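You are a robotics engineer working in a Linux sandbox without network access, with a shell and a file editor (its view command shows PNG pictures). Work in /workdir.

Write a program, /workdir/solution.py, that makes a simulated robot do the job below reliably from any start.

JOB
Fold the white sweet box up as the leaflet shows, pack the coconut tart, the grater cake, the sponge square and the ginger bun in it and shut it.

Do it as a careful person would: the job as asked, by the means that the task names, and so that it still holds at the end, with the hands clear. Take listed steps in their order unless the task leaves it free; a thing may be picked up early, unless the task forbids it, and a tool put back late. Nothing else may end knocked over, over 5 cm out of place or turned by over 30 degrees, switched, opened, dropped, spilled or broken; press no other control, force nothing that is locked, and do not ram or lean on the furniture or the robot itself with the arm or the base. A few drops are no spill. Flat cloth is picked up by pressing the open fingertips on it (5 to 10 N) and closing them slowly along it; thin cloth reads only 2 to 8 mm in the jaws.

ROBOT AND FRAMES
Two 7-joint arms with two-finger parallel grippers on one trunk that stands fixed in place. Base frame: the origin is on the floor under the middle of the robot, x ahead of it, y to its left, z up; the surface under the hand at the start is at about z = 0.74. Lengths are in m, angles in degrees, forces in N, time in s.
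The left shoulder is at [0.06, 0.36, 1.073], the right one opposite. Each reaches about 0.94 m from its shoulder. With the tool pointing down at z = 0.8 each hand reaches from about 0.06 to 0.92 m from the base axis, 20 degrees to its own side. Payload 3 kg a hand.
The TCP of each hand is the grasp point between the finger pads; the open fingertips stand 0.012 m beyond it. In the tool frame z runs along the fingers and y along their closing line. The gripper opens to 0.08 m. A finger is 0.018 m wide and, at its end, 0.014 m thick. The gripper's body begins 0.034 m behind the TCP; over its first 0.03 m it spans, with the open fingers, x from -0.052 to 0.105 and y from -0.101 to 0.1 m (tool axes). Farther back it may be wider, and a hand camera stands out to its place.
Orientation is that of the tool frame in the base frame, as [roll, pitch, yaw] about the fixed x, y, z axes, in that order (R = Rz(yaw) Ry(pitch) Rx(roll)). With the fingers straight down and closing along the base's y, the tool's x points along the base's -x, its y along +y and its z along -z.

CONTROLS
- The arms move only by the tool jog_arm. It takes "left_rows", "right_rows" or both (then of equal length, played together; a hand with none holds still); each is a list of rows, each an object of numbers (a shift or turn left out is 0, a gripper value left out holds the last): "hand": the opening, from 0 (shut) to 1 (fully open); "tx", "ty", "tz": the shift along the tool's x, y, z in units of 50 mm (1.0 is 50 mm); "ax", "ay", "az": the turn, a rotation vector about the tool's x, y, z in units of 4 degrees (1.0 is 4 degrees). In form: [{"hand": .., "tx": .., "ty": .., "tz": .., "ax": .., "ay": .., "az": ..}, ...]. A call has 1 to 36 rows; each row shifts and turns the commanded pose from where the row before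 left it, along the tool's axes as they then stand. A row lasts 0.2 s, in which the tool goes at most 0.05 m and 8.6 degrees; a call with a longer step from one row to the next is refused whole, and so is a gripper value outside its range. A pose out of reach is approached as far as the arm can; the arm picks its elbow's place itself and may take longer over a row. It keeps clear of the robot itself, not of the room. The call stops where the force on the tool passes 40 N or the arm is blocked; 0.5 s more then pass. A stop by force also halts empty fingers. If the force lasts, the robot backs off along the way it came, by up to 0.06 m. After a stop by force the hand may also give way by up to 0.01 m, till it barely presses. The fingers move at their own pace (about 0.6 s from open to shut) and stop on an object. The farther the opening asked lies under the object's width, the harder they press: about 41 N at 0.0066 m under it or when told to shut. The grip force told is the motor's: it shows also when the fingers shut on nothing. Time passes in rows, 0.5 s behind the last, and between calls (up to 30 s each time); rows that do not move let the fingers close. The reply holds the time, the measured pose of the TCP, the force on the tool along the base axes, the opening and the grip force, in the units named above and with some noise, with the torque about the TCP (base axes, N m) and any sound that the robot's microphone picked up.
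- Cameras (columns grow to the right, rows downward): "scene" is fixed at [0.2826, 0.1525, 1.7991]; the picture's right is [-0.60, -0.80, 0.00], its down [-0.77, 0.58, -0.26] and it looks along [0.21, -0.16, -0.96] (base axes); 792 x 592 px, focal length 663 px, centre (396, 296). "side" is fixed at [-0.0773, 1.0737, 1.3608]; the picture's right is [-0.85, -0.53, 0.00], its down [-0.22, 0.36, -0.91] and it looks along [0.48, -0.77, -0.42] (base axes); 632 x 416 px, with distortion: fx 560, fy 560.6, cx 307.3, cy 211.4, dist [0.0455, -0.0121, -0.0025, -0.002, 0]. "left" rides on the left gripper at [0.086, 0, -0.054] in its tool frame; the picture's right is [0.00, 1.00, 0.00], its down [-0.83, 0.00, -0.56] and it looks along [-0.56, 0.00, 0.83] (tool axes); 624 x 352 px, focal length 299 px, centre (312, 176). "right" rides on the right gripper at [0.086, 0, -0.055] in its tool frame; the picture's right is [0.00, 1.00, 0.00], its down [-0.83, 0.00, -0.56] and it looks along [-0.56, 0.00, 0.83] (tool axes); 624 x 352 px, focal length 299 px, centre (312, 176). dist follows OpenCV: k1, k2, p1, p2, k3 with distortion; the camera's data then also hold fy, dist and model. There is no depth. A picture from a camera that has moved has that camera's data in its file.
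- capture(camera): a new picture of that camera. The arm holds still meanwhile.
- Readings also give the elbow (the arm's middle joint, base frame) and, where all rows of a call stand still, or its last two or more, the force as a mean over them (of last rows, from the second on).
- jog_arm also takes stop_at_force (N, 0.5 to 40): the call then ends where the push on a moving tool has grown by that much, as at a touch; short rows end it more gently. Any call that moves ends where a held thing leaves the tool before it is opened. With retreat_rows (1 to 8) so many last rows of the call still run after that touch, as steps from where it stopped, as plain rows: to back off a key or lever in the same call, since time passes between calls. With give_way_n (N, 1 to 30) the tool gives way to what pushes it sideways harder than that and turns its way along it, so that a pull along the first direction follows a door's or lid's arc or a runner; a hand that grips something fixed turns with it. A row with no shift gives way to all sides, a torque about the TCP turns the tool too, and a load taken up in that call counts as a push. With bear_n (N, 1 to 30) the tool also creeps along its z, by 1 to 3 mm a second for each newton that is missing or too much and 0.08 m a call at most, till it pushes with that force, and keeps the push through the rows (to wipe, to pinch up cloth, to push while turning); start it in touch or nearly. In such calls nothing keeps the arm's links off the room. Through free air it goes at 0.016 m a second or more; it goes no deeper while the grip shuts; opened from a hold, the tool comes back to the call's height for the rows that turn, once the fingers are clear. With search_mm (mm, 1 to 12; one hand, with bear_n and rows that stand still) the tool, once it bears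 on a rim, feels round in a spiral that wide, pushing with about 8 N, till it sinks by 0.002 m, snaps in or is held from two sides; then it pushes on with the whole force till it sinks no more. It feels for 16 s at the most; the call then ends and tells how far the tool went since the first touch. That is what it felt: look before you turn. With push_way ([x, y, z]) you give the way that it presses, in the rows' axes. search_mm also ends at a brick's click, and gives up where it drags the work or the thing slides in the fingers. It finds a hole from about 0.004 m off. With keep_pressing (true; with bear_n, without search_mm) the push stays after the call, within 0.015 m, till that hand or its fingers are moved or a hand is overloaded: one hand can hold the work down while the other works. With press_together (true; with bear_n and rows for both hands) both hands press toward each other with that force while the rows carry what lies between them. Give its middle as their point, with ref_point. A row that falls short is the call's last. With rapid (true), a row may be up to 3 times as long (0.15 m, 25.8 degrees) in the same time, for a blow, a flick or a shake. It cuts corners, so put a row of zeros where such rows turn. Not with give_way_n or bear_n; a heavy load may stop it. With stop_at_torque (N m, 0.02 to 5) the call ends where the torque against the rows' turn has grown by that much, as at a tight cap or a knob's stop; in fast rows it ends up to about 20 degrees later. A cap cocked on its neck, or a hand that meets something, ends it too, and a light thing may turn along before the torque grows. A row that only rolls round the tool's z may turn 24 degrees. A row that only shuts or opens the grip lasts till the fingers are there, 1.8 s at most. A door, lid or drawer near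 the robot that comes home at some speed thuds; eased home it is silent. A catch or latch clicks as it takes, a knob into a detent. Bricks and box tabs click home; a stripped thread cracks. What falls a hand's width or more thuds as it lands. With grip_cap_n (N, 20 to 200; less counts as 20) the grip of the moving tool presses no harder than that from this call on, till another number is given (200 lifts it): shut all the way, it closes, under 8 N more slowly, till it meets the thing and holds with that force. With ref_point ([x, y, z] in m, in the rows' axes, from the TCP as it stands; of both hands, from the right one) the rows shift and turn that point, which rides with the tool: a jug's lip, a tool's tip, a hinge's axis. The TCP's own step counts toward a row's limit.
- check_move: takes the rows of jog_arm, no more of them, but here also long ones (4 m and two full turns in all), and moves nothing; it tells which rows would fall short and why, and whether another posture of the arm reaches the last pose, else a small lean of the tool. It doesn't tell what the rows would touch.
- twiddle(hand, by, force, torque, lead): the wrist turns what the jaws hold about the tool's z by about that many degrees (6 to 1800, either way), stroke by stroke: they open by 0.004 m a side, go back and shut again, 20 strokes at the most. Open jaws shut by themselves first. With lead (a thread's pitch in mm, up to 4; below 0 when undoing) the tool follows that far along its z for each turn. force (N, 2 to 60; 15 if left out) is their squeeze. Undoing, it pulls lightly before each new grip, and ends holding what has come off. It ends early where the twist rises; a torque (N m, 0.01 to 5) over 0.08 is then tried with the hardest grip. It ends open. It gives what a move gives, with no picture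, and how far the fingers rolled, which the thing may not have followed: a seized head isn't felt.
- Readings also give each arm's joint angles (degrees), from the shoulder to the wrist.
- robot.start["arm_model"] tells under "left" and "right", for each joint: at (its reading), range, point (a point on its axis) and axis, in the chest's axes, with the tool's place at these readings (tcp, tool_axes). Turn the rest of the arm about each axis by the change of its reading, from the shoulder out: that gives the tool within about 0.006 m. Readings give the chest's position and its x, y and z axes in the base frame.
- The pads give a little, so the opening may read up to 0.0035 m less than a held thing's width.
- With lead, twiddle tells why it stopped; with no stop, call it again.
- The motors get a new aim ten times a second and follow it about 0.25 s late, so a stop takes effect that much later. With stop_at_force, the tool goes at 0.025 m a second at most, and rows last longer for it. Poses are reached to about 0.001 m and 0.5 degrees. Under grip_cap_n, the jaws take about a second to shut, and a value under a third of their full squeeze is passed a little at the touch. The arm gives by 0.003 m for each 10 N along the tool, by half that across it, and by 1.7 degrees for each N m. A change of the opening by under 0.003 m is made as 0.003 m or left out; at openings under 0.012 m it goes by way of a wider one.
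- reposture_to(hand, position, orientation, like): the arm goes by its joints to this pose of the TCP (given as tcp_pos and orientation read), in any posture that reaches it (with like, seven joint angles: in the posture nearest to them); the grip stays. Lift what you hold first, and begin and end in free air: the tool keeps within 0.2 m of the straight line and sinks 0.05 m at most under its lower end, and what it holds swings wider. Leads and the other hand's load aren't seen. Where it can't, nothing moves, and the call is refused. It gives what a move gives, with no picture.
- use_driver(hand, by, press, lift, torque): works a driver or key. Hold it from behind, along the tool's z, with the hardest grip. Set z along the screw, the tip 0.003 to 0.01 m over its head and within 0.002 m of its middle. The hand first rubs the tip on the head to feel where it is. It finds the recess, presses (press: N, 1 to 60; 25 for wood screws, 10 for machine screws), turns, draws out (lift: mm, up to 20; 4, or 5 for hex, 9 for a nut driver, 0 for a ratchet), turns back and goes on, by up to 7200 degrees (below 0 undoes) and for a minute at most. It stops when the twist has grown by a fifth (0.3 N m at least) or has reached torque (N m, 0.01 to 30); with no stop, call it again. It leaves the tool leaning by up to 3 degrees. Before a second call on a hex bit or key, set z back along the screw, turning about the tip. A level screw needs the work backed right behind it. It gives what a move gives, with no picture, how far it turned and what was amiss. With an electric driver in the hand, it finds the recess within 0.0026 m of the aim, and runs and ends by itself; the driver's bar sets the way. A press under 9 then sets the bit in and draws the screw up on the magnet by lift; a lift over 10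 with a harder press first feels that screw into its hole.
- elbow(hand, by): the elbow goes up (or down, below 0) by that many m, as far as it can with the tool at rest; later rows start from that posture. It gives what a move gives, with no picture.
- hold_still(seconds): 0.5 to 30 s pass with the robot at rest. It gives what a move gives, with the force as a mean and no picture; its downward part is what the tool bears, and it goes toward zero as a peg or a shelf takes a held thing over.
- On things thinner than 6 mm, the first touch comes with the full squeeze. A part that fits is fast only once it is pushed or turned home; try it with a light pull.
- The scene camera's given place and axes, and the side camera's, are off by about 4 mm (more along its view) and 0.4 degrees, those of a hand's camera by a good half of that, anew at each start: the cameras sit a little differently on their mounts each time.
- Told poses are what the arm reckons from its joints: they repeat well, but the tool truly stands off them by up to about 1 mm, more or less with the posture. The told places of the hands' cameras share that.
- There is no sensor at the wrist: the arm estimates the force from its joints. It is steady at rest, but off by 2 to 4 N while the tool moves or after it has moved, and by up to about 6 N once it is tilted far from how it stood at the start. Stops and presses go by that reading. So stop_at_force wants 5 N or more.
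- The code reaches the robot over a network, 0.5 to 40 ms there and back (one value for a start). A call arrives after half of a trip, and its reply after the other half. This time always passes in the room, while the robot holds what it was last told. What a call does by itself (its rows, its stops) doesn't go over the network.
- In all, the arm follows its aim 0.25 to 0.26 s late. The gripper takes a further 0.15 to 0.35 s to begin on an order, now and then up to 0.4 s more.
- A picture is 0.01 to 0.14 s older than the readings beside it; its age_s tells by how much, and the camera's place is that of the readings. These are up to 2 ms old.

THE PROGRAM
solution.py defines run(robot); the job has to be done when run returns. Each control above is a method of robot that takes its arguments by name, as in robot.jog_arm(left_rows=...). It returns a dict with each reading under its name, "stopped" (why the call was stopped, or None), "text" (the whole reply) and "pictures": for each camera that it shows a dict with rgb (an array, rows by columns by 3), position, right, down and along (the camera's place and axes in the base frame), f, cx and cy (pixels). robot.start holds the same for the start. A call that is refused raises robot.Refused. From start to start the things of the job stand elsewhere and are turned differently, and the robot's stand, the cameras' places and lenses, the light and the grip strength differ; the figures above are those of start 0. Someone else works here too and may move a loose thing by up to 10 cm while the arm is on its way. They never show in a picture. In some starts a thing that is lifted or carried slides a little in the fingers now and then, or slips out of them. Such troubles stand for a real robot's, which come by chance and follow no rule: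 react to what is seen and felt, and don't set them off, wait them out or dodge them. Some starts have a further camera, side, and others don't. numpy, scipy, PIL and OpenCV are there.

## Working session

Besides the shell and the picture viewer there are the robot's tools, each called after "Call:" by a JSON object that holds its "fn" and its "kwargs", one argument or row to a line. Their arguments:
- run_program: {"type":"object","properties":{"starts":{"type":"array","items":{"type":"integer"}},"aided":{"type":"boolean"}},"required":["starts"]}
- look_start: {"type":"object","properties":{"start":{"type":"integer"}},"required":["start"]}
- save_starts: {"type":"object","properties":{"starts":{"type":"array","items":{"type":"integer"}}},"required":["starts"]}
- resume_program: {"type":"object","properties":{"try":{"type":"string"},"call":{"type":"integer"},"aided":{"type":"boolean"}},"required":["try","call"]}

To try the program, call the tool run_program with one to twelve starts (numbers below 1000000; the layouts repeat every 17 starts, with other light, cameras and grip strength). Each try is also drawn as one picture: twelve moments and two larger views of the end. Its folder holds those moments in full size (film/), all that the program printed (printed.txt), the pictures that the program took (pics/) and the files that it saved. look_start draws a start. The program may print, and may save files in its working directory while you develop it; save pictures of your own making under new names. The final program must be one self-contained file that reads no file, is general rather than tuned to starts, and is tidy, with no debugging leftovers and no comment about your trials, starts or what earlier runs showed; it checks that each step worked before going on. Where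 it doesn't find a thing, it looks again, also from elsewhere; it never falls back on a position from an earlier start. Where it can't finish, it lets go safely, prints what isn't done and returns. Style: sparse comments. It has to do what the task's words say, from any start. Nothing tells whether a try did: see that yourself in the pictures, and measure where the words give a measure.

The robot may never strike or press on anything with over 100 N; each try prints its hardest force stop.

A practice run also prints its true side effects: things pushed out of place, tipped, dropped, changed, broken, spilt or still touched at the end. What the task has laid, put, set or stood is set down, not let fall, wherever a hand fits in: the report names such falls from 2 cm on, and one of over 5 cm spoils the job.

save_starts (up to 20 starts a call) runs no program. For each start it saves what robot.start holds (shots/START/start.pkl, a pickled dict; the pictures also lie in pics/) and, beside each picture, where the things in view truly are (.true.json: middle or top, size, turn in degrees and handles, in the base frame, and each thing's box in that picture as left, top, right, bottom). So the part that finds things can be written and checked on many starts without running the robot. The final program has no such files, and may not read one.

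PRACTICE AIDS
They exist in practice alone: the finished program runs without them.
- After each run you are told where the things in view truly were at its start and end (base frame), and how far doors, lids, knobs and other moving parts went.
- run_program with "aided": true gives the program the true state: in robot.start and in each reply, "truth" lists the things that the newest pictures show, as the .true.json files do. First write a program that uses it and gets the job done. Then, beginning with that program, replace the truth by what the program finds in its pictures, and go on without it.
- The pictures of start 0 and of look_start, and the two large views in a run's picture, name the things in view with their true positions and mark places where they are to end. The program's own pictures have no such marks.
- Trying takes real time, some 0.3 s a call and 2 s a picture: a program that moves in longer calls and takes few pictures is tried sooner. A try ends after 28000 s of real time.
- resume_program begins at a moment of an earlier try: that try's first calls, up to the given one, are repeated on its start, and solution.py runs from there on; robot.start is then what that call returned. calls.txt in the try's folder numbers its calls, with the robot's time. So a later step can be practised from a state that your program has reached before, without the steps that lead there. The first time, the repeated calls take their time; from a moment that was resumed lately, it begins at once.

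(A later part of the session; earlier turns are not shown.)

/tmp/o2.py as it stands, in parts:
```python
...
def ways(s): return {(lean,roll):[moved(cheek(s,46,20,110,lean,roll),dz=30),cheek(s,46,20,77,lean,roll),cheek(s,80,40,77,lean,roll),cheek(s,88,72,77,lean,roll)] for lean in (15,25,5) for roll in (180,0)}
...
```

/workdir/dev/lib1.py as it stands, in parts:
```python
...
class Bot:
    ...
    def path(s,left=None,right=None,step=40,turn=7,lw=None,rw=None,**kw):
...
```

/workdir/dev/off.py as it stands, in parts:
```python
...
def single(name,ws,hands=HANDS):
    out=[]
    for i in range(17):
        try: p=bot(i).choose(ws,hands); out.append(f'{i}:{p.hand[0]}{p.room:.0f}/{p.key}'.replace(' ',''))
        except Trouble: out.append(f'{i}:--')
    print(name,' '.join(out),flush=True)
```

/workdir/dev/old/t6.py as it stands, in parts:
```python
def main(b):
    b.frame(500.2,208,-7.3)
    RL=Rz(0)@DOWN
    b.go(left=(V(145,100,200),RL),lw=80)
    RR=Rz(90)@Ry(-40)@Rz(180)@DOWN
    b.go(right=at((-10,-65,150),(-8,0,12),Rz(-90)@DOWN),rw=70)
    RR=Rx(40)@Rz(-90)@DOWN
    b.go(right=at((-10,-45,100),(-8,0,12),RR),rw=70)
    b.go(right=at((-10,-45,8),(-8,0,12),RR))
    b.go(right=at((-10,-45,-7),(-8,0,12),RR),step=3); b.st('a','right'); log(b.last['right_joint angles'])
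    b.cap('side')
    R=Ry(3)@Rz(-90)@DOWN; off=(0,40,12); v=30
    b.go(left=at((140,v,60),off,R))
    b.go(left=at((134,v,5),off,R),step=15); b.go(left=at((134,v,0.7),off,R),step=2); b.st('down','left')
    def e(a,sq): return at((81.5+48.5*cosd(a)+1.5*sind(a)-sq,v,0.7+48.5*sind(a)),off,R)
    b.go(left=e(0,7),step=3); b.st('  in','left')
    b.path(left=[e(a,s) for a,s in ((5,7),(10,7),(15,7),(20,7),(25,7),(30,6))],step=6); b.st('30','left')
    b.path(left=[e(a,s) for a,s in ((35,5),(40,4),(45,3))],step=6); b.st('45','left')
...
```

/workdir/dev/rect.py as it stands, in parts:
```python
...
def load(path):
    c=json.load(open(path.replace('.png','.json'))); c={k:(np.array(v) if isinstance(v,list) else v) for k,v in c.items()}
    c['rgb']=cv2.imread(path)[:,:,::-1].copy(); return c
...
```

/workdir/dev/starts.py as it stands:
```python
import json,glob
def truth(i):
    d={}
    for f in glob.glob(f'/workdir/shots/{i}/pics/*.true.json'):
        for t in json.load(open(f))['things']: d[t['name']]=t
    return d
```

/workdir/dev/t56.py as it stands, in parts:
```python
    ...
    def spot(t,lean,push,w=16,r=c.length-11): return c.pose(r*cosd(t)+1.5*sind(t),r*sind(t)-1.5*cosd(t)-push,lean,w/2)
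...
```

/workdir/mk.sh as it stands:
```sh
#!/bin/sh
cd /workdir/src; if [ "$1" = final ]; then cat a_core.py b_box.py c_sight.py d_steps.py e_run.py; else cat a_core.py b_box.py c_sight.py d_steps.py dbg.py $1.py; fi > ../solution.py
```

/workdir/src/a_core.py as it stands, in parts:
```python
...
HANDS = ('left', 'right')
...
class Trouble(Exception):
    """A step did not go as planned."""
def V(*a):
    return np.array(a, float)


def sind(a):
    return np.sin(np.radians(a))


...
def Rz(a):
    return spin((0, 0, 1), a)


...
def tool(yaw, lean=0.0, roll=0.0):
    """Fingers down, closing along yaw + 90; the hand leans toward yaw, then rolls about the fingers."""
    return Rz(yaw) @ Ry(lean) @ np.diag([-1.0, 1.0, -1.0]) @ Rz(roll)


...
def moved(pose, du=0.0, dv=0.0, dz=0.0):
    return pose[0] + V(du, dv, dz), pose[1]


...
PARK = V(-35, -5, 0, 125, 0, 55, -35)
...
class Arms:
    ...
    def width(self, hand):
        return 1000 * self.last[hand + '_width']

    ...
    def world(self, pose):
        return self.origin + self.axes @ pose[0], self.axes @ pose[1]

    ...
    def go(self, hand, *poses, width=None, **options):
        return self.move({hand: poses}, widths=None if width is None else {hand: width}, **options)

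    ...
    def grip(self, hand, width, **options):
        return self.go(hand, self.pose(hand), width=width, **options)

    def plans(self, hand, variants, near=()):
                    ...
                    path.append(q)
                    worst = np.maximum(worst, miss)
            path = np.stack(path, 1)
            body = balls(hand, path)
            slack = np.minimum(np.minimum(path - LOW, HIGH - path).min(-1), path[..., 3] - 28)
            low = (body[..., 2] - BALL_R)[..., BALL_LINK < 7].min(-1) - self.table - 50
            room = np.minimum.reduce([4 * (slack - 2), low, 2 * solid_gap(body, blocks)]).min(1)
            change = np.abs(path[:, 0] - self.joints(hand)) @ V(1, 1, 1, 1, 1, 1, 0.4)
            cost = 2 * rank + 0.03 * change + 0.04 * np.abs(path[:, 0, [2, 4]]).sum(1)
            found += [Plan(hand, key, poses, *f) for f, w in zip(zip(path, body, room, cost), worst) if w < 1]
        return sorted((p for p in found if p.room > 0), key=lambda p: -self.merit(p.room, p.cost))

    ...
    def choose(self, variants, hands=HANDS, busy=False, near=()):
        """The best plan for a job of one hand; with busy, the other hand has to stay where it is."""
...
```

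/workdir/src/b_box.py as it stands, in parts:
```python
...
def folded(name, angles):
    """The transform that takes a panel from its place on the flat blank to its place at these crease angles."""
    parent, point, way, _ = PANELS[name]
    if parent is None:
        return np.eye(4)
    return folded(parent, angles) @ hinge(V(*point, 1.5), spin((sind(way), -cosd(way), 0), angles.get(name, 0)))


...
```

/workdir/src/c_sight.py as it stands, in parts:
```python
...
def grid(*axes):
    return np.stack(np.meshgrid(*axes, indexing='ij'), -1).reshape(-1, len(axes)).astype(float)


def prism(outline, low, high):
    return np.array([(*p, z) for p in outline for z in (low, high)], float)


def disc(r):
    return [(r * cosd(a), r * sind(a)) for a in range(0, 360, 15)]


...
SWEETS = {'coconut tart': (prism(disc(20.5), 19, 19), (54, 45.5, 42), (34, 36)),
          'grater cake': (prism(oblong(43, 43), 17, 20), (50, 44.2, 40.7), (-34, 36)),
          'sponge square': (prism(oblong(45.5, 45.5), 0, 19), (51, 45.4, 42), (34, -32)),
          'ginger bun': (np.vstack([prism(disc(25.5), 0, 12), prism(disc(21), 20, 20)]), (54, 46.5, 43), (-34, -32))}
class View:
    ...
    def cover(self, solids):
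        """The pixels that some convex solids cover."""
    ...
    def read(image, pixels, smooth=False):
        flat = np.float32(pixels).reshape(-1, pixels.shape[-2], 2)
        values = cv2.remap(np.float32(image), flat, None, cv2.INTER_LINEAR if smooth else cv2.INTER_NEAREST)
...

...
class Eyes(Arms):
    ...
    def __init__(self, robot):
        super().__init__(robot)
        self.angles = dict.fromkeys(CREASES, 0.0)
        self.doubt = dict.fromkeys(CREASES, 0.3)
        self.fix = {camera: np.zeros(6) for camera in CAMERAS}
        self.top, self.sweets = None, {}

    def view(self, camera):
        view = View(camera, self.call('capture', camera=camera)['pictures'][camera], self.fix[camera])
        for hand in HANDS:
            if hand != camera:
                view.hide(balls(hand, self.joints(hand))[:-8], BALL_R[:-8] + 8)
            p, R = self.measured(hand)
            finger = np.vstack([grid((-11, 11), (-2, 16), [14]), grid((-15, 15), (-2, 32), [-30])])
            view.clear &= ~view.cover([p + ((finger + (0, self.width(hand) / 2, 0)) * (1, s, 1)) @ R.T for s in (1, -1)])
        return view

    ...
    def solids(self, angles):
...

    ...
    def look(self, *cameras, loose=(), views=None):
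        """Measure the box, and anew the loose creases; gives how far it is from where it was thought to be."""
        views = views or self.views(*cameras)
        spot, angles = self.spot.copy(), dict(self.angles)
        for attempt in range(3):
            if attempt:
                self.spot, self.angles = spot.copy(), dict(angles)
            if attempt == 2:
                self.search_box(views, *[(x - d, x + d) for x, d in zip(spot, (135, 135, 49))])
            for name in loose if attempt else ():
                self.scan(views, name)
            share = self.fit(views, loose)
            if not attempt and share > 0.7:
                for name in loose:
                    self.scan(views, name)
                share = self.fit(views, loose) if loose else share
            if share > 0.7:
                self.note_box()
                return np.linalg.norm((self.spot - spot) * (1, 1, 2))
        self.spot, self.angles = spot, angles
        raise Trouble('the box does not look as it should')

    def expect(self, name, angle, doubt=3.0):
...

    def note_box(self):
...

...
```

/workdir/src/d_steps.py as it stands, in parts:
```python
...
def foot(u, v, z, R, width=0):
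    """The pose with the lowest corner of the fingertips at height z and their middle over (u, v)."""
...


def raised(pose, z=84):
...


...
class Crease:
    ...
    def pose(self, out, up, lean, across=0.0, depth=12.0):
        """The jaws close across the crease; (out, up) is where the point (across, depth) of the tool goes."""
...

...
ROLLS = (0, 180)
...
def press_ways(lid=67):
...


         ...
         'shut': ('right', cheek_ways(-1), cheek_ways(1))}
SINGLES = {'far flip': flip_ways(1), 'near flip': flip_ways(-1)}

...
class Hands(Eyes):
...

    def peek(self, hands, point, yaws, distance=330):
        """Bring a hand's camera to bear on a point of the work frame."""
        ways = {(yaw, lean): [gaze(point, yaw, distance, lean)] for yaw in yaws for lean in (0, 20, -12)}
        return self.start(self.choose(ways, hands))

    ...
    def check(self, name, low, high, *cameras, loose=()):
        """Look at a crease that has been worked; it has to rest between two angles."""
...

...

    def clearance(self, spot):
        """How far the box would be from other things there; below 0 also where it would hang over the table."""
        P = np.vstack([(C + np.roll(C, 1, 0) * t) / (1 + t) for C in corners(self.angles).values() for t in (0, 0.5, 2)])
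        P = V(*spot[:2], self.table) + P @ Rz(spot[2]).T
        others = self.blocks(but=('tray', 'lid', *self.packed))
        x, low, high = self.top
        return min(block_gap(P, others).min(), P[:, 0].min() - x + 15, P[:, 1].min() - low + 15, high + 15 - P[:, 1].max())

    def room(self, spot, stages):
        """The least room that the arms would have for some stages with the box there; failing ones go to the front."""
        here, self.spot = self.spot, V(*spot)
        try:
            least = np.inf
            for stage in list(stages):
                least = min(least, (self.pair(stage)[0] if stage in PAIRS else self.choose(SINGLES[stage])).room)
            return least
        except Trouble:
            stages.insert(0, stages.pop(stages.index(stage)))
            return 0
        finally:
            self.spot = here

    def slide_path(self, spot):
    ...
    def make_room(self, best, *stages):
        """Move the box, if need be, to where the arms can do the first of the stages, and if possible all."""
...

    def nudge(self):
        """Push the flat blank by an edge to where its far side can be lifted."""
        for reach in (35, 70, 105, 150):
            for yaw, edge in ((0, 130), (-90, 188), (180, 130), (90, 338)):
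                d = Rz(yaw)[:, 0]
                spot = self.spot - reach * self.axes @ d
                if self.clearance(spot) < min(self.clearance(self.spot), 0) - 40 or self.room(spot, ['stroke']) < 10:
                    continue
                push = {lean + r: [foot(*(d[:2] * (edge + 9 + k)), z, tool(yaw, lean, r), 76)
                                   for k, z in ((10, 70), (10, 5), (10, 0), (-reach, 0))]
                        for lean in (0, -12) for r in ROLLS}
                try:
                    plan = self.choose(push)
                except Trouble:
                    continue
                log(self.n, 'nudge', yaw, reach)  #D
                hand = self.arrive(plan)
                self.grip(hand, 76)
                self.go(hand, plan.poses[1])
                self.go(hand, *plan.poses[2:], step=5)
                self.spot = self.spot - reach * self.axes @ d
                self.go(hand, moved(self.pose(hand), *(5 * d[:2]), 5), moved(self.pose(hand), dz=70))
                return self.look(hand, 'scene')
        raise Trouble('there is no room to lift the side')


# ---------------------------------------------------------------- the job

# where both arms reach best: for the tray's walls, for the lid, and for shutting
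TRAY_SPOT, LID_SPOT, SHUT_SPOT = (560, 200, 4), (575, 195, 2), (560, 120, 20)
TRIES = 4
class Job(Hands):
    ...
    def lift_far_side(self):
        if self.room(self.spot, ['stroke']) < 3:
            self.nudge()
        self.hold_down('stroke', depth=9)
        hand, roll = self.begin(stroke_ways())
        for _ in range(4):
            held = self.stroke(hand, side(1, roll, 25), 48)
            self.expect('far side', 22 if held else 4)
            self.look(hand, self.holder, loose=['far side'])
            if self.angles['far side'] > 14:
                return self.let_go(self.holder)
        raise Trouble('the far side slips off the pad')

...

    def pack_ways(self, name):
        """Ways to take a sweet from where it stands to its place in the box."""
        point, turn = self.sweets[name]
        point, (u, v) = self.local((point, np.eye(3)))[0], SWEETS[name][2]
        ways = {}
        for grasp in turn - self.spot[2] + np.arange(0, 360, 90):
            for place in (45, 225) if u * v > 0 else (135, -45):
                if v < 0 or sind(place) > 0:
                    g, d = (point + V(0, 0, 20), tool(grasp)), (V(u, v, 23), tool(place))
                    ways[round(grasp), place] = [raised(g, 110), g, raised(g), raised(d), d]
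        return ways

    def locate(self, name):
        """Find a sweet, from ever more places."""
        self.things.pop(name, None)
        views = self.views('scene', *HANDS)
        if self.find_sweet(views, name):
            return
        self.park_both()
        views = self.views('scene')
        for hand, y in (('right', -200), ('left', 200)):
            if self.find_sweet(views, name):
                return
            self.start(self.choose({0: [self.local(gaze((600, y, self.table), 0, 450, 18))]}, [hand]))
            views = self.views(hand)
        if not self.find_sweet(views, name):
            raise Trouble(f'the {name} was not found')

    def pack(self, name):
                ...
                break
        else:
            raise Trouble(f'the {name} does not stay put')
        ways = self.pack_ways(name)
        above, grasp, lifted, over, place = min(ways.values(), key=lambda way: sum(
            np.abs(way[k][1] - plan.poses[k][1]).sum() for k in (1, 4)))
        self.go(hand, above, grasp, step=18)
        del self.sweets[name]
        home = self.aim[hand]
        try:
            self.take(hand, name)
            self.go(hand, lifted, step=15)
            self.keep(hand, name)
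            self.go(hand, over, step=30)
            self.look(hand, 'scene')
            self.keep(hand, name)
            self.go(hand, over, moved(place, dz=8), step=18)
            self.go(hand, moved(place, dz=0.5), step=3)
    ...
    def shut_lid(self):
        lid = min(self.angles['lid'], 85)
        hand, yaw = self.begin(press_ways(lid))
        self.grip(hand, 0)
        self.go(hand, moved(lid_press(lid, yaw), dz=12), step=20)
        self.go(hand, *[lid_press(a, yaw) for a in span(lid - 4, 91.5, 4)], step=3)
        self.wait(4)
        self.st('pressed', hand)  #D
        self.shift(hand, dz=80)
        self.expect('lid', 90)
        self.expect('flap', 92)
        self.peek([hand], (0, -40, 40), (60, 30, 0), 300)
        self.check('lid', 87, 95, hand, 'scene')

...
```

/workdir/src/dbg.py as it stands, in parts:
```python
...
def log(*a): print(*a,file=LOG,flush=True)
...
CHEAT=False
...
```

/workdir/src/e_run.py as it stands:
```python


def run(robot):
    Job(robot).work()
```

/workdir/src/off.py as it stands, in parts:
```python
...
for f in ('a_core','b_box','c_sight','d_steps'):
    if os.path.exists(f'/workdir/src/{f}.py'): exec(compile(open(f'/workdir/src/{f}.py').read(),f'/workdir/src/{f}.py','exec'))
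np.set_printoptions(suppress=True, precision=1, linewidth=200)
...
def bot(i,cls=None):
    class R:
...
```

View /tmp/m.png

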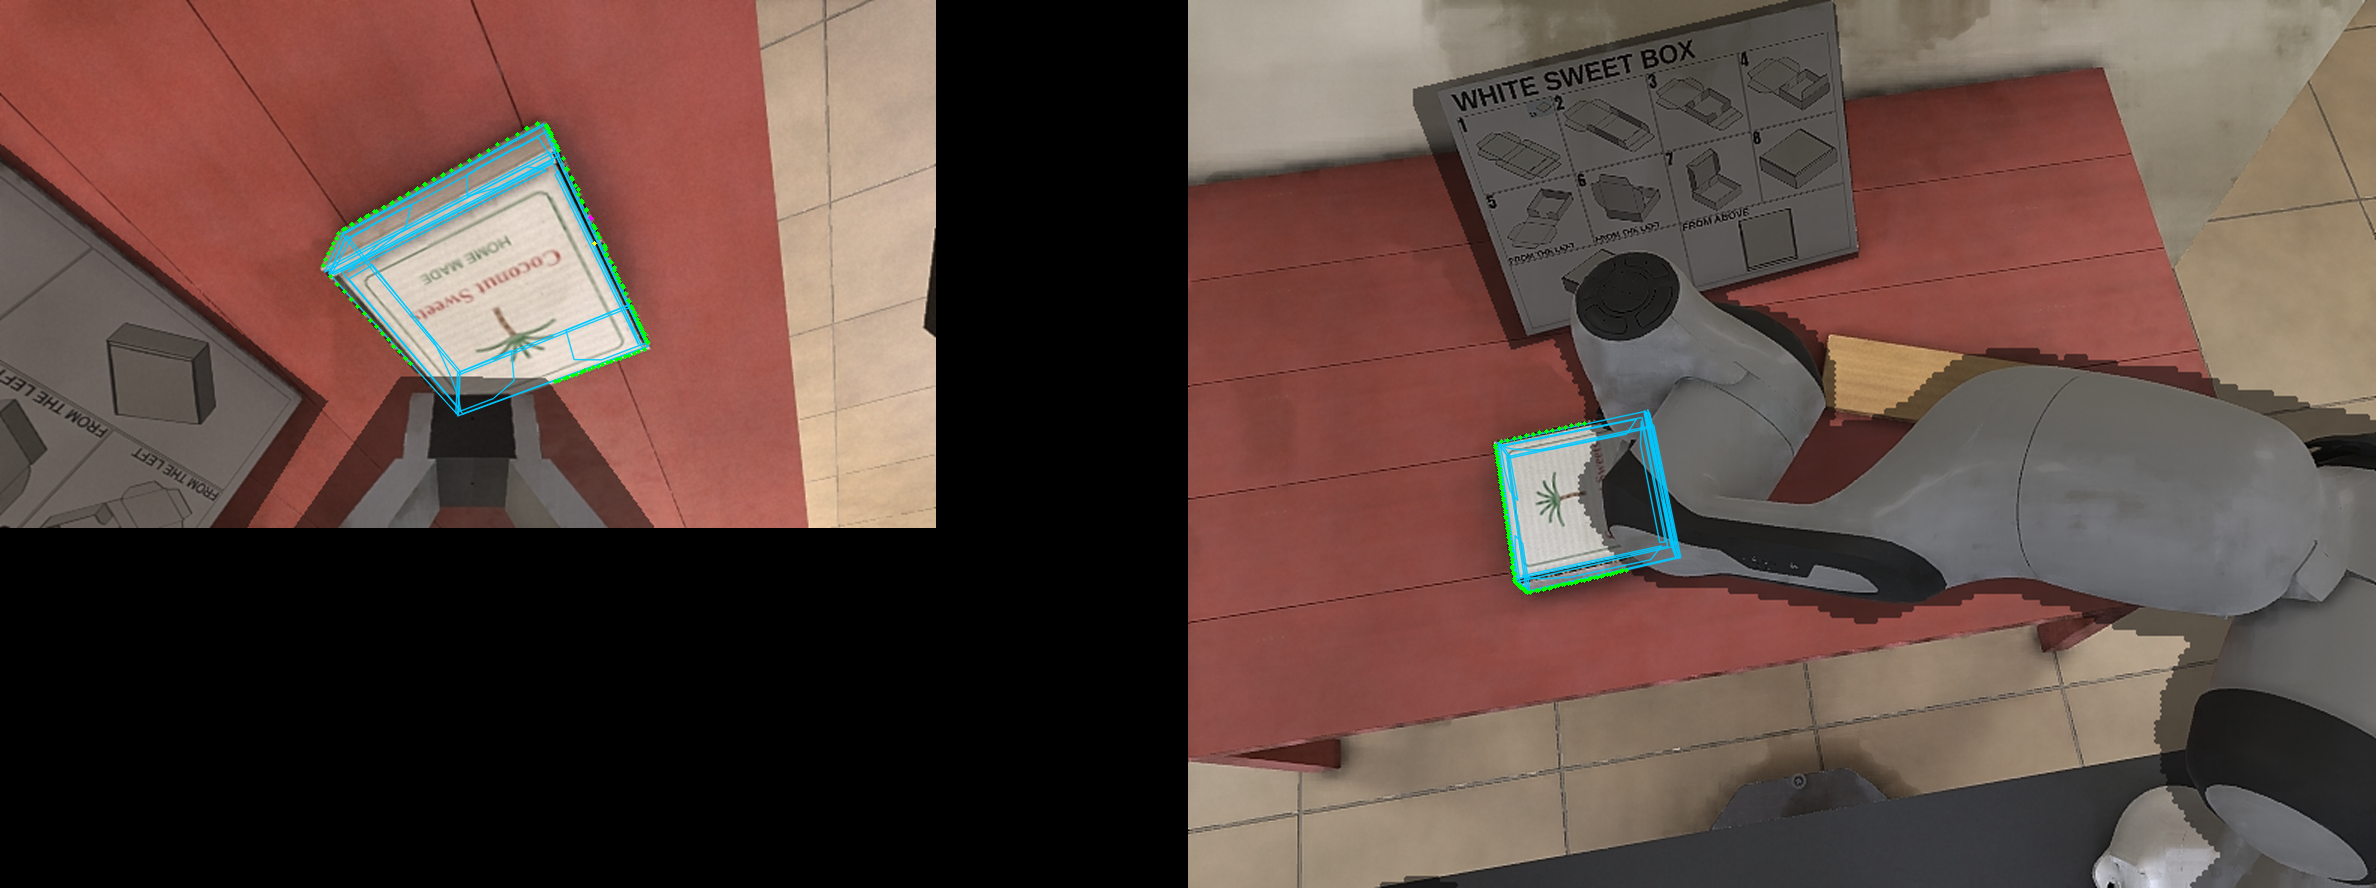

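View /workdir/runs/091_start3/film.png

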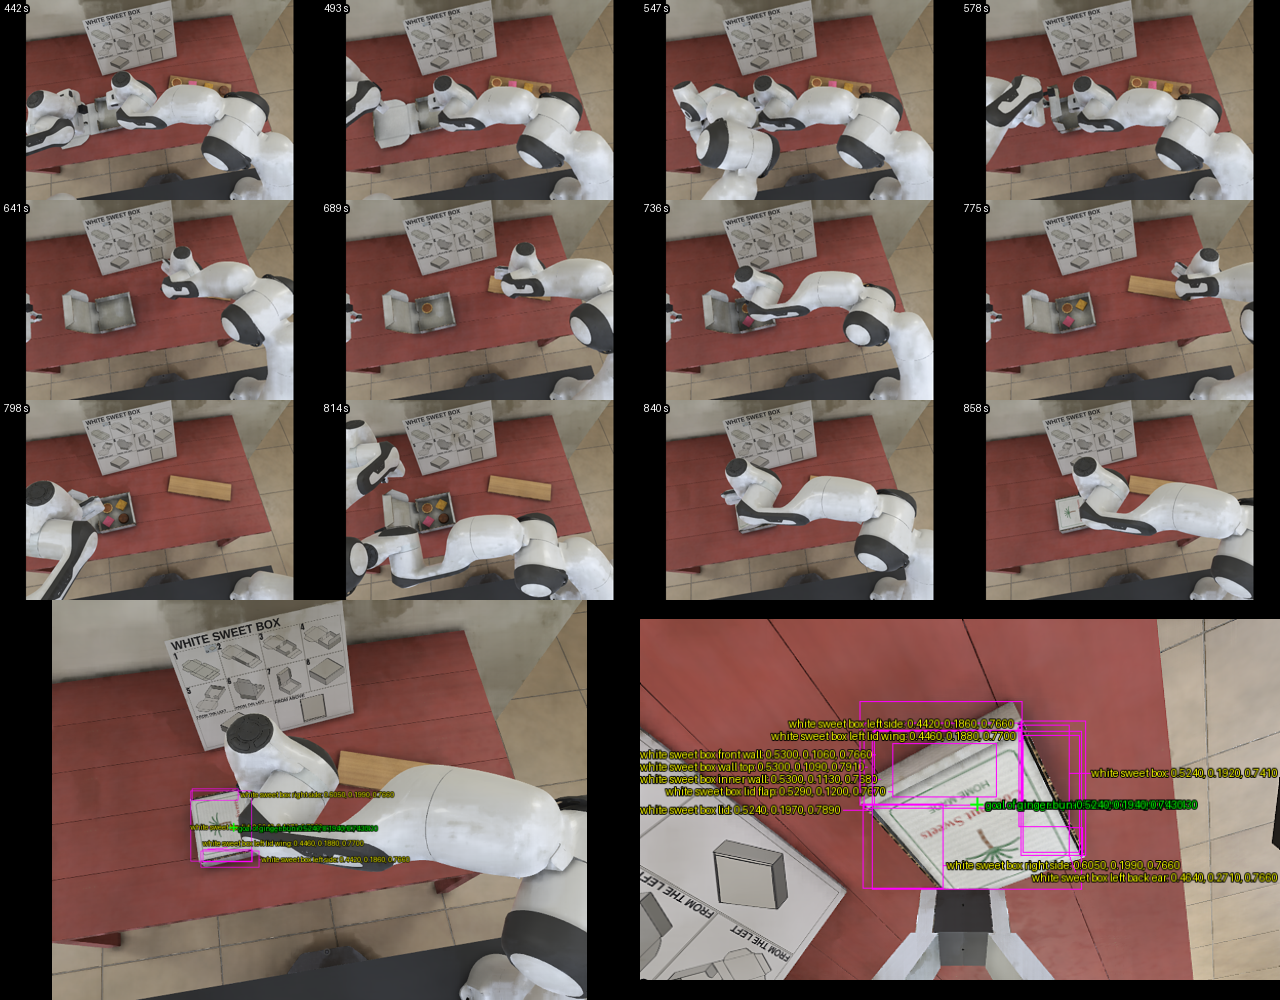

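```bash
cd /workdir && python - <<'EOF'
p='/workdir/src/c_sight.py'; s=open(p).read()
s=s.replace('''            if share > 0.7:
                self.note_box()
''','''            if share > 0.7:
                self.doubt = {c: min(8 if c in loose else d, 1 + self.spread[c]) for c, d in self.doubt.items()}
                self.note_box()
''')
s=s.replace('''            view.clear &= ~view.cover([p + ((finger + (0, self.width(hand) / 2, 0)) * (1, s, 1)) @ R.T for s in (1, -1)])
''','''            parts = [(finger + (0, self.width(hand) / 2, 0)) * (1, s, 1) for s in (1, -1)]
            parts += [prism(disc(34), -2, 24)] * (hand == self.laden)
            view.clear &= ~view.cover([p + P @ R.T for P in parts])
''')
s=s.replace("self.top, self.sweets = None, {}","self.top, self.sweets, self.laden = None, {}, None")
open(p,'w').write(s)
p='/workdir/src/d_steps.py'; s=open(p).read()
s=s.replace('''        home = self.aim[hand]
        try:''','''        home, self.laden = self.aim[hand], hand
        try:''')
s=s.replace('''        finally:
            self.grip(hand, self.width(hand) + 14)''','''        finally:
            self.laden = None
            self.grip(hand, self.width(hand) + 14)''')
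s=s.replace("def peek(self, hands, point, yaws, distance=330):","def peek(self, hands, point, yaws, distance=330, leans=(0, 20, -12)):").replace("for yaw in yaws for lean in (0, 20, -12)}\n        return","for yaw in yaws for lean in leans}\n        return")
s=s.replace('''        self.peek([hand], (0, -40, 40), (60, 30, 0), 300)
        self.check('lid', 87, 95, hand, 'scene')''','''        self.check('lid', 87, 95, self.peek(HANDS, (0, -30, 40), (20, 40, 0, -20, 160), 240, (-25, -15)), 'scene')''')
open(p,'w').write(s)
EOF
cat > src/sim.py <<'EOF'
# offline walk through the planning of all steps
import sys; sys.path.insert(0,'/workdir/src')
import off
from off import *
off.log=lambda *a: print('   ',*a[1:])
W=pickle.load(open('/workdir/world.pkl' if os.path.exists('/workdir/world.pkl') else '/workdir/src/world.pkl','rb'))
class Sim(Job):
    n=0
    def st(s,*a): pass
    def arrive(s,plan,loose=()): return plan.hand
    def seize(s,*a,**k): pass
    def move(s,*a,**k): pass
    def let_go(s,*a,**k): pass
    def look(s,*a,**k): s.note_box(); return 0
def walk(i):
    b=bot(0,Sim); w=W[i]; b.top,b.things,b.sweets,b.spot=w['top'],dict(w['things']),w['sweets'],V(*w['spot']); b.note_box()
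    b.last=dict(b.last); b.last['left_joint angles']=b.last['right_joint angles']=PARK
    out=[]; t=time.process_time()
    def R(st): out.append(f'{st}:{b.room(b.spot,[st]):.0f}')
    def E(**k):
        for n,a in k.items(): b.expect(n.replace('_',' '),a)
    print(i,b.spot.round(),'clear %.0f'%b.clearance(b.spot))
    try:
        if b.room(b.spot,['stroke'])<3: b.nudge()
        R('stroke'); R('far flip'); E(far_side=61)
        b.make_room(TRAY_SPOT,'tilt','near flip','back','front','lid'); R('tilt'); E(near_side=20)
        b.make_room(TRAY_SPOT,'near flip','back','front','lid'); R('near flip'); E(near_side=61)
        b.make_room(TRAY_SPOT,'back','front','lid'); R('back'); E(far_side=84,near_side=84,far_back_ear=88,near_back_ear=88)
        b.make_room(TRAY_SPOT,'front','lid'); R('front'); E(front=90,top=80,inner=100,far_front_ear=90,near_front_ear=90)
        b.make_room(LID_SPOT,'lid','bend'); R('lid'); E(flap=100,far_wing=69,near_wing=69,back=35,lid=2)
        b.make_room(SHUT_SPOT,'bend','shut'); R('bend'); E(back=45,lid=20)
        b.make_room(SHUT_SPOT,'shut'); R('shut')
        for n in b.sweets: p=b.choose(b.pack_ways(n),near=('board',*SWEETS)); out.append(f'{p.hand[0]}{p.room:.0f}')
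        p=b.choose(press_ways()); out.append(f'press {p.room:.0f}')
    except Trouble as e: out.append('TROUBLE '+str(e))
    print('   ',*out,'%.0fs'%(time.process_time()-t),flush=True)
for i in map(int,sys.argv[1:]): walk(i)
EOF
(timeout 550 python src/sim.py 0 1 2 3 4 5 > /tmp/a.txt 2>&1 & timeout 550 python src/sim.py 6 7 8 9 10 11 > /tmp/b.txt 2>&1; wait); cat /tmp/a.txt /tmp/b.txt
```

```text
0 [533. 143.   5.] clear -13
    carry [533. 143.   5.] [560. 235.   4.]
    carry [560. 235.   4.] [560. 120.  20.]
    stroke:29 far flip:30 tilt:41 near flip:49 back:41 front:21 lid:31 bend:38 shut:80 r59 r59 r59 r59 press 100 21s
1 [382. 224. -16.] clear 20
    carry [382. 224. -16.] [464. 235.  16.]
    carry [464. 235.  16.] [432. 165. -20.]
    carry [432. 165. -20.] [511. 265.  14.]
    carry [511. 265.  14.] [496. 120.   8.]
    stroke:29 far flip:39 tilt:38 near flip:49 back:3 front:23 lid:16 bend:38 shut:39 l59 r59 r59 r59 press 82 120s
2 [517. 191.  50.] clear -85
    carry [517. 191.  50.] [560. 200.   4.]
    stroke:29 far flip:30 tilt:41 near flip:49 back:37 front:36 lid:42 bend:38 shut:38 l59 r59 r59 r59 press 100 17s
3 [500. 208.  -7.] clear 53
    carry [500. 208.  -7.] [560. 120.  20.]
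    stroke:29 far flip:49 tilt:41 near flip:49 back:11 front:47 lid:42 bend:38 shut:54 r59 r59 r59 r59 press 100 12s
4 [650. 253.  14.] clear 29
    carry [650. 253.  14.] [560. 200.   4.]
    stroke:29 far flip:0 tilt:41 near flip:49 back:44 front:15 lid:42 bend:38 shut:38 l59 r59 r59 r59 press 100 13s
5 [615. 233. -31.] clear 36
    carry [615. 233. -31.] [560. 200.   4.]
    stroke:30 far flip:49 tilt:41 near flip:45 back:40 front:47 lid:42 bend:38 shut:38 r2 r59 r59 l59 press 100 14s
6 [603. 341.   6.] clear 52
    carry [603. 341.   6.] [560. 270. -20.]
    carry [560. 270. -20.] [592. 155.  20.]
    stroke:30 far flip:48 tilt:41 near flip:31 back:40 front:30 lid:42 bend:32 shut:54 l59 r59 r59 l59 press 83 19s
7 [593. 156.  24.] clear 16
    stroke:11 far flip:0 tilt:13 near flip:49 TROUBLE there is no room to go on 192s
8 [594. 172.  26.] clear -37
    carry [594. 172.  26.] [560. 200.   4.]
    stroke:29 far flip:0 tilt:41 near flip:49 back:42 front:39 lid:42 bend:38 shut:38 l59 r59 r59 TROUBLE no posture reaches the work 13s
9 [636. 156.  10.] clear 72
    carry [636. 156.  10.] [560. 200.   4.]
    stroke:29 far flip:30 tilt:41 near flip:49 back:41 front:47 lid:42 bend:38 shut:38 r2 r59 r59 r59 press 100 14s
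10 [635. 219.   5.] clear 1
    carry [635. 219.   5.] [560. 200.   4.]
    stroke:30 far flip:14 tilt:41 near flip:49 back:42 front:47 lid:42 bend:38 shut:38 r2 r59 r59 l59 press 100 14s
11 [574. 115.  11.] clear 12
    carry [574. 115.  11.] [560. 200.   4.]
    stroke:29 far flip:30 tilt:41 near flip:49 back:34 front:46 lid:42 bend:38 shut:38 r2 r59 r59 r59 press 100 12s
```

```bash
cd /workdir && cat > src/plan_pic.py <<'EOF'
import sys; sys.path.insert(0,'/workdir/src')
from off import *
W=pickle.load(open('/workdir/world.pkl' if os.path.exists('/workdir/world.pkl') else '/workdir/src/world.pkl','rb'))
ims=[]
for i in map(int,sys.argv[1:]):
    w=W[i]; b=bot(0,Job); b.spot=V(*w['spot']); im=np.full((420,620,3),255,np.uint8); P=lambda Q:np.int32(np.c_[(700-Q[:,1])/2.2,(1050-Q[:,0])/2.2])
    for x in range(200,1100,100): cv2.polylines(im,[P(V((x,700),(x,-700)))],0,(225,225,225)); cv2.putText(im,str(x),tuple(P(V((x,700)))[0].tolist()),0,.35,(0,0,0))
    for y in range(-600,700,100): cv2.polylines(im,[P(V((100,y),(1050,y)))],0,(225,225,225)); cv2.putText(im,str(y),tuple(P(V((140,y)))[0].tolist()),0,.35,(0,0,0))
    x,l,h=w['top']; cv2.polylines(im,[P(V((1050,l),(x,l),(x,h),(1050,h)))],0,(0,0,255))
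    for S in b.solids(b.angles): cv2.polylines(im,[cv2.convexHull(P(S))],1,(0,0,0))
    for n,(c,A,hf) in w['things'].items():
        if n not in('tray','lid'): cv2.polylines(im,[cv2.convexHull(P(c+(grid(*[(-1,1)]*3)*hf)@A.T))],1,(255,0,0)); cv2.putText(im,n[:2],tuple(P(c[None])[0].tolist()),0,.35,(0,0,0))
    cv2.putText(im,str(i),(40,30),0,1,(0,0,0),2); ims.append(im)
while len(ims)%3: ims.append(ims[0]*0)
cv2.imwrite('/tmp/m.png',np.vstack([np.hstack(ims[k:k+3]) for k in range(0,len(ims),3)]))
EOF
python src/plan_pic.py 1 4 5 7 8 0
```

```text
(no output)
```

View /tmp/m.png

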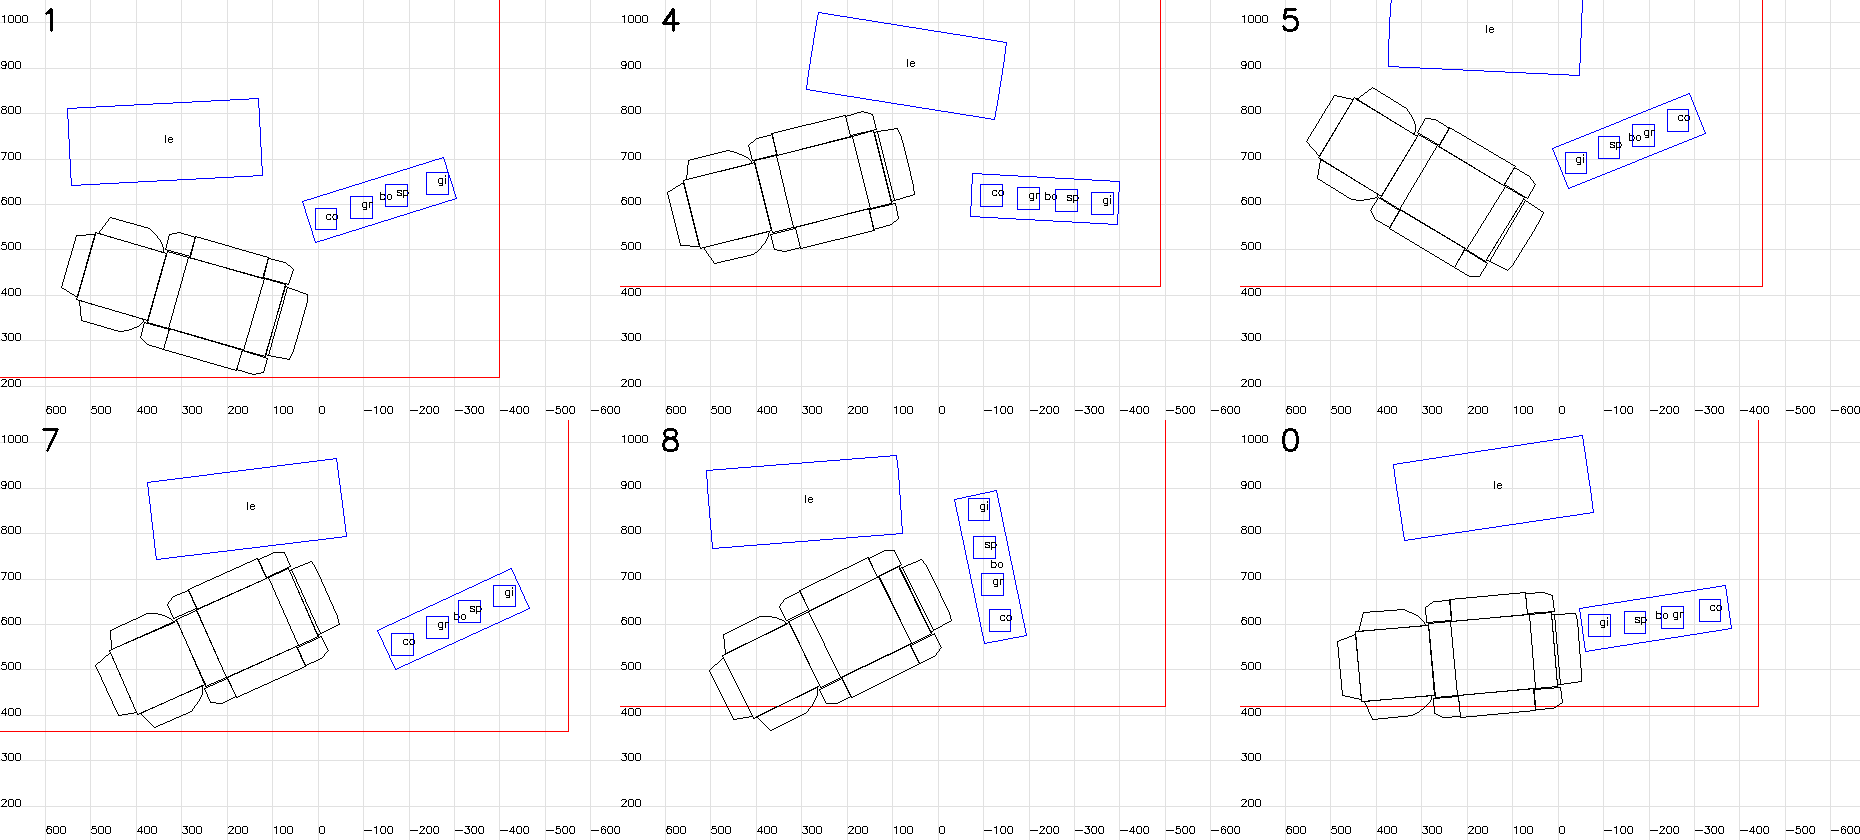

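```bash
cd /workdir && python - <<'EOF'
p='/workdir/src/d_steps.py'; s=open(p).read()
old=s[s.index("    def nudge(self):"):s.index("# ---------------------------------------------------------------- the job")]
new='''    def nudge(self):
        """Push the flat blank by an edge to where its far side can be folded."""
        stages, least = ['far flip', 'stroke'], min(self.clearance(self.spot, 200), 12) - 3
        for reach in (30, 55, 80, 110, 150):
            for yaw, edge in ((0, (130, 65)), (-90, (0, -191)), (180, (-130, 65)), (90, (0, 338))):
                d = Rz(yaw)[:, 0]
                spot = self.spot - reach * self.axes @ d
                if self.clearance(spot, 130) < least or self.room(spot, stages) < 15:
                    continue
                push = {(lean, r): [foot(*(edge + d[:2] * (9 + k)), z, tool(yaw, lean, r), 76)
                                    for k, z in ((10, 70), (10, 5), (10, 0), (-reach, 0))]
                        for lean in (0, -12) for r in ROLLS}
                try:
                    plan = self.choose(push)
                except Trouble:
                    continue
                log(self.n, 'nudge', yaw, reach)  #D
                hand = self.arrive(plan)
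                self.grip(hand, 76)
                self.go(hand, plan.poses[1])
                self.go(hand, plan.poses[2], step=3)
                self.go(hand, plan.poses[3], step=6)
                self.st('nudged', hand)  #D
                self.spot = self.spot - reach * self.axes @ d
                self.go(hand, moved(self.pose(hand), *(5 * d[:2]), 5), moved(self.pose(hand), dz=70))
                return self.look(hand, 'scene')
        raise Trouble('there is no room to lift the side')


'''
s=s.replace(old,new)
s=s.replace('''    def clearance(self, spot):
        """How far the box would be from other things there; below 0 also where it would hang over the table."""''','''    def clearance(self, spot, overhang=15):
        """How far the box would be there from other things, and from hanging too far over the table's edge."""''')
s=s.replace("P[:, 0].min() - x + 15, P[:, 1].min() - low + 15, high + 15 - P[:, 1].max())","overhang + min(P[:, 0].min() - x, P[:, 1].min() - low, high - P[:, 1].max()))")
s=s.replace("        if self.room(self.spot, ['stroke']) < 3:\n            self.nudge()\n        self.hold_down","        if self.room(self.spot, ['far flip', 'stroke']) < 8:\n            self.nudge()\n        self.hold_down")
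old=s[s.index("        ways = {}\n        for grasp in turn"):s.index("    def locate(")]
new='''        ways = {}
        for lean in (0, 20):
            for grasp in turn - self.spot[2] + np.arange(0, 360, 90):
                for place in (45, 225) if u * v > 0 else (135, -45):
                    if v < 0 or sind(place) > 0:
                        g, d = foot(*point[:2], point[2] + 8 - lean / 7, tool(grasp, lean)), (V(u, v, 23), tool(place))
                        ways[round(grasp), lean, place] = [raised(g, 110), g, raised(g), raised(d), d]
        return ways

'''
s=s.replace(old,new)
s=s.replace("    def pack_ways(self, name):\n","    def pack_ways(self, name):\n")
open(p,'w').write(s)
EOF
sed -i "s/if b.room(b.spot,\['stroke'\])<3: b.nudge()/if b.room(b.spot,['far flip','stroke'])<8: b.nudge()/; s/out.append(f'{p.hand\[0\]}{p.room:.0f}')/out.append(f'{p.hand[0]}{p.room:.0f}\/{p.key[1]}')/" src/sim.py
(timeout 550 python src/sim.py 4 5 > /tmp/a.txt 2>&1 & timeout 550 python src/sim.py 7 8 10 > /tmp/b.txt 2>&1; wait); cat /tmp/a.txt /tmp/b.txt
```

```text
4 [650. 253.  14.] clear 29
    nudge 0 30
    carry [620.9 245.7  14. ] [560. 200.   4.]
    stroke:29 far flip:30 tilt:41 near flip:49 back:42 front:15 lid:42 bend:38 shut:38 l59/0 r59/0 r59/0 r59/0 press 100 9s
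5 [615. 233. -31.] clear 36
    carry [615. 233. -31.] [560. 200.   4.]
    stroke:30 far flip:49 tilt:41 near flip:45 back:40 front:47 lid:42 bend:38 shut:38 r2/0 r59/0 r59/0 l59/0 press 100 9s
7 [593. 156.  24.] clear 16
    nudge 0 55
    carry [542.8 133.6  24. ] [528. 200.   4.]
    stroke:29 far flip:28 tilt:41 near flip:49 back:38 front:46 lid:42 bend:38 shut:34 r59/0 r59/0 r59/0 r59/0 press 100 14s
8 [594. 172.  26.] clear -37
    nudge 0 30
    carry [567.  158.8  26. ] [560. 200.   4.]
    stroke:29 far flip:30 tilt:41 near flip:49 back:42 front:39 lid:42 bend:38 shut:38 l59/0 r59/0 r59/0 r34/20 press 100 9s
10 [635. 219.   5.] clear 1
    carry [635. 219.   5.] [560. 200.   4.]
    stroke:30 far flip:14 tilt:41 near flip:49 back:42 front:47 lid:42 bend:38 shut:38 r2/0 r59/0 r59/0 l59/0 press 100 10s
```

```bash
cd /workdir && sed -i 's/cost = 2 \* rank + 0.03/cost = min(2, 12 \/ len(variants)) * rank + 0.03/' src/a_core.py && ./mk.sh t_all && cat > sum.sh <<'EOF'
#!/bin/sh
# sum.sh NNN: short account of a run's starts
cd /workdir; for d in runs/$1_*; do echo "## $d: $(grep -c . $d/log.txt) lines; $(tail -1 $d/log.txt | cut -c1-60)"; grep -E "TROUBLE|FAILED|REFUSED|CHEAT|nudge |carry |STOP [^N]" $d/log.txt | grep -v "left the tool" | cut -c1-${2:-170}; grep -A30 Traceback $d/printed.txt | tail -4; done; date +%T
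EOF
chmod +x sum.sh
```

```text
(no output)
```

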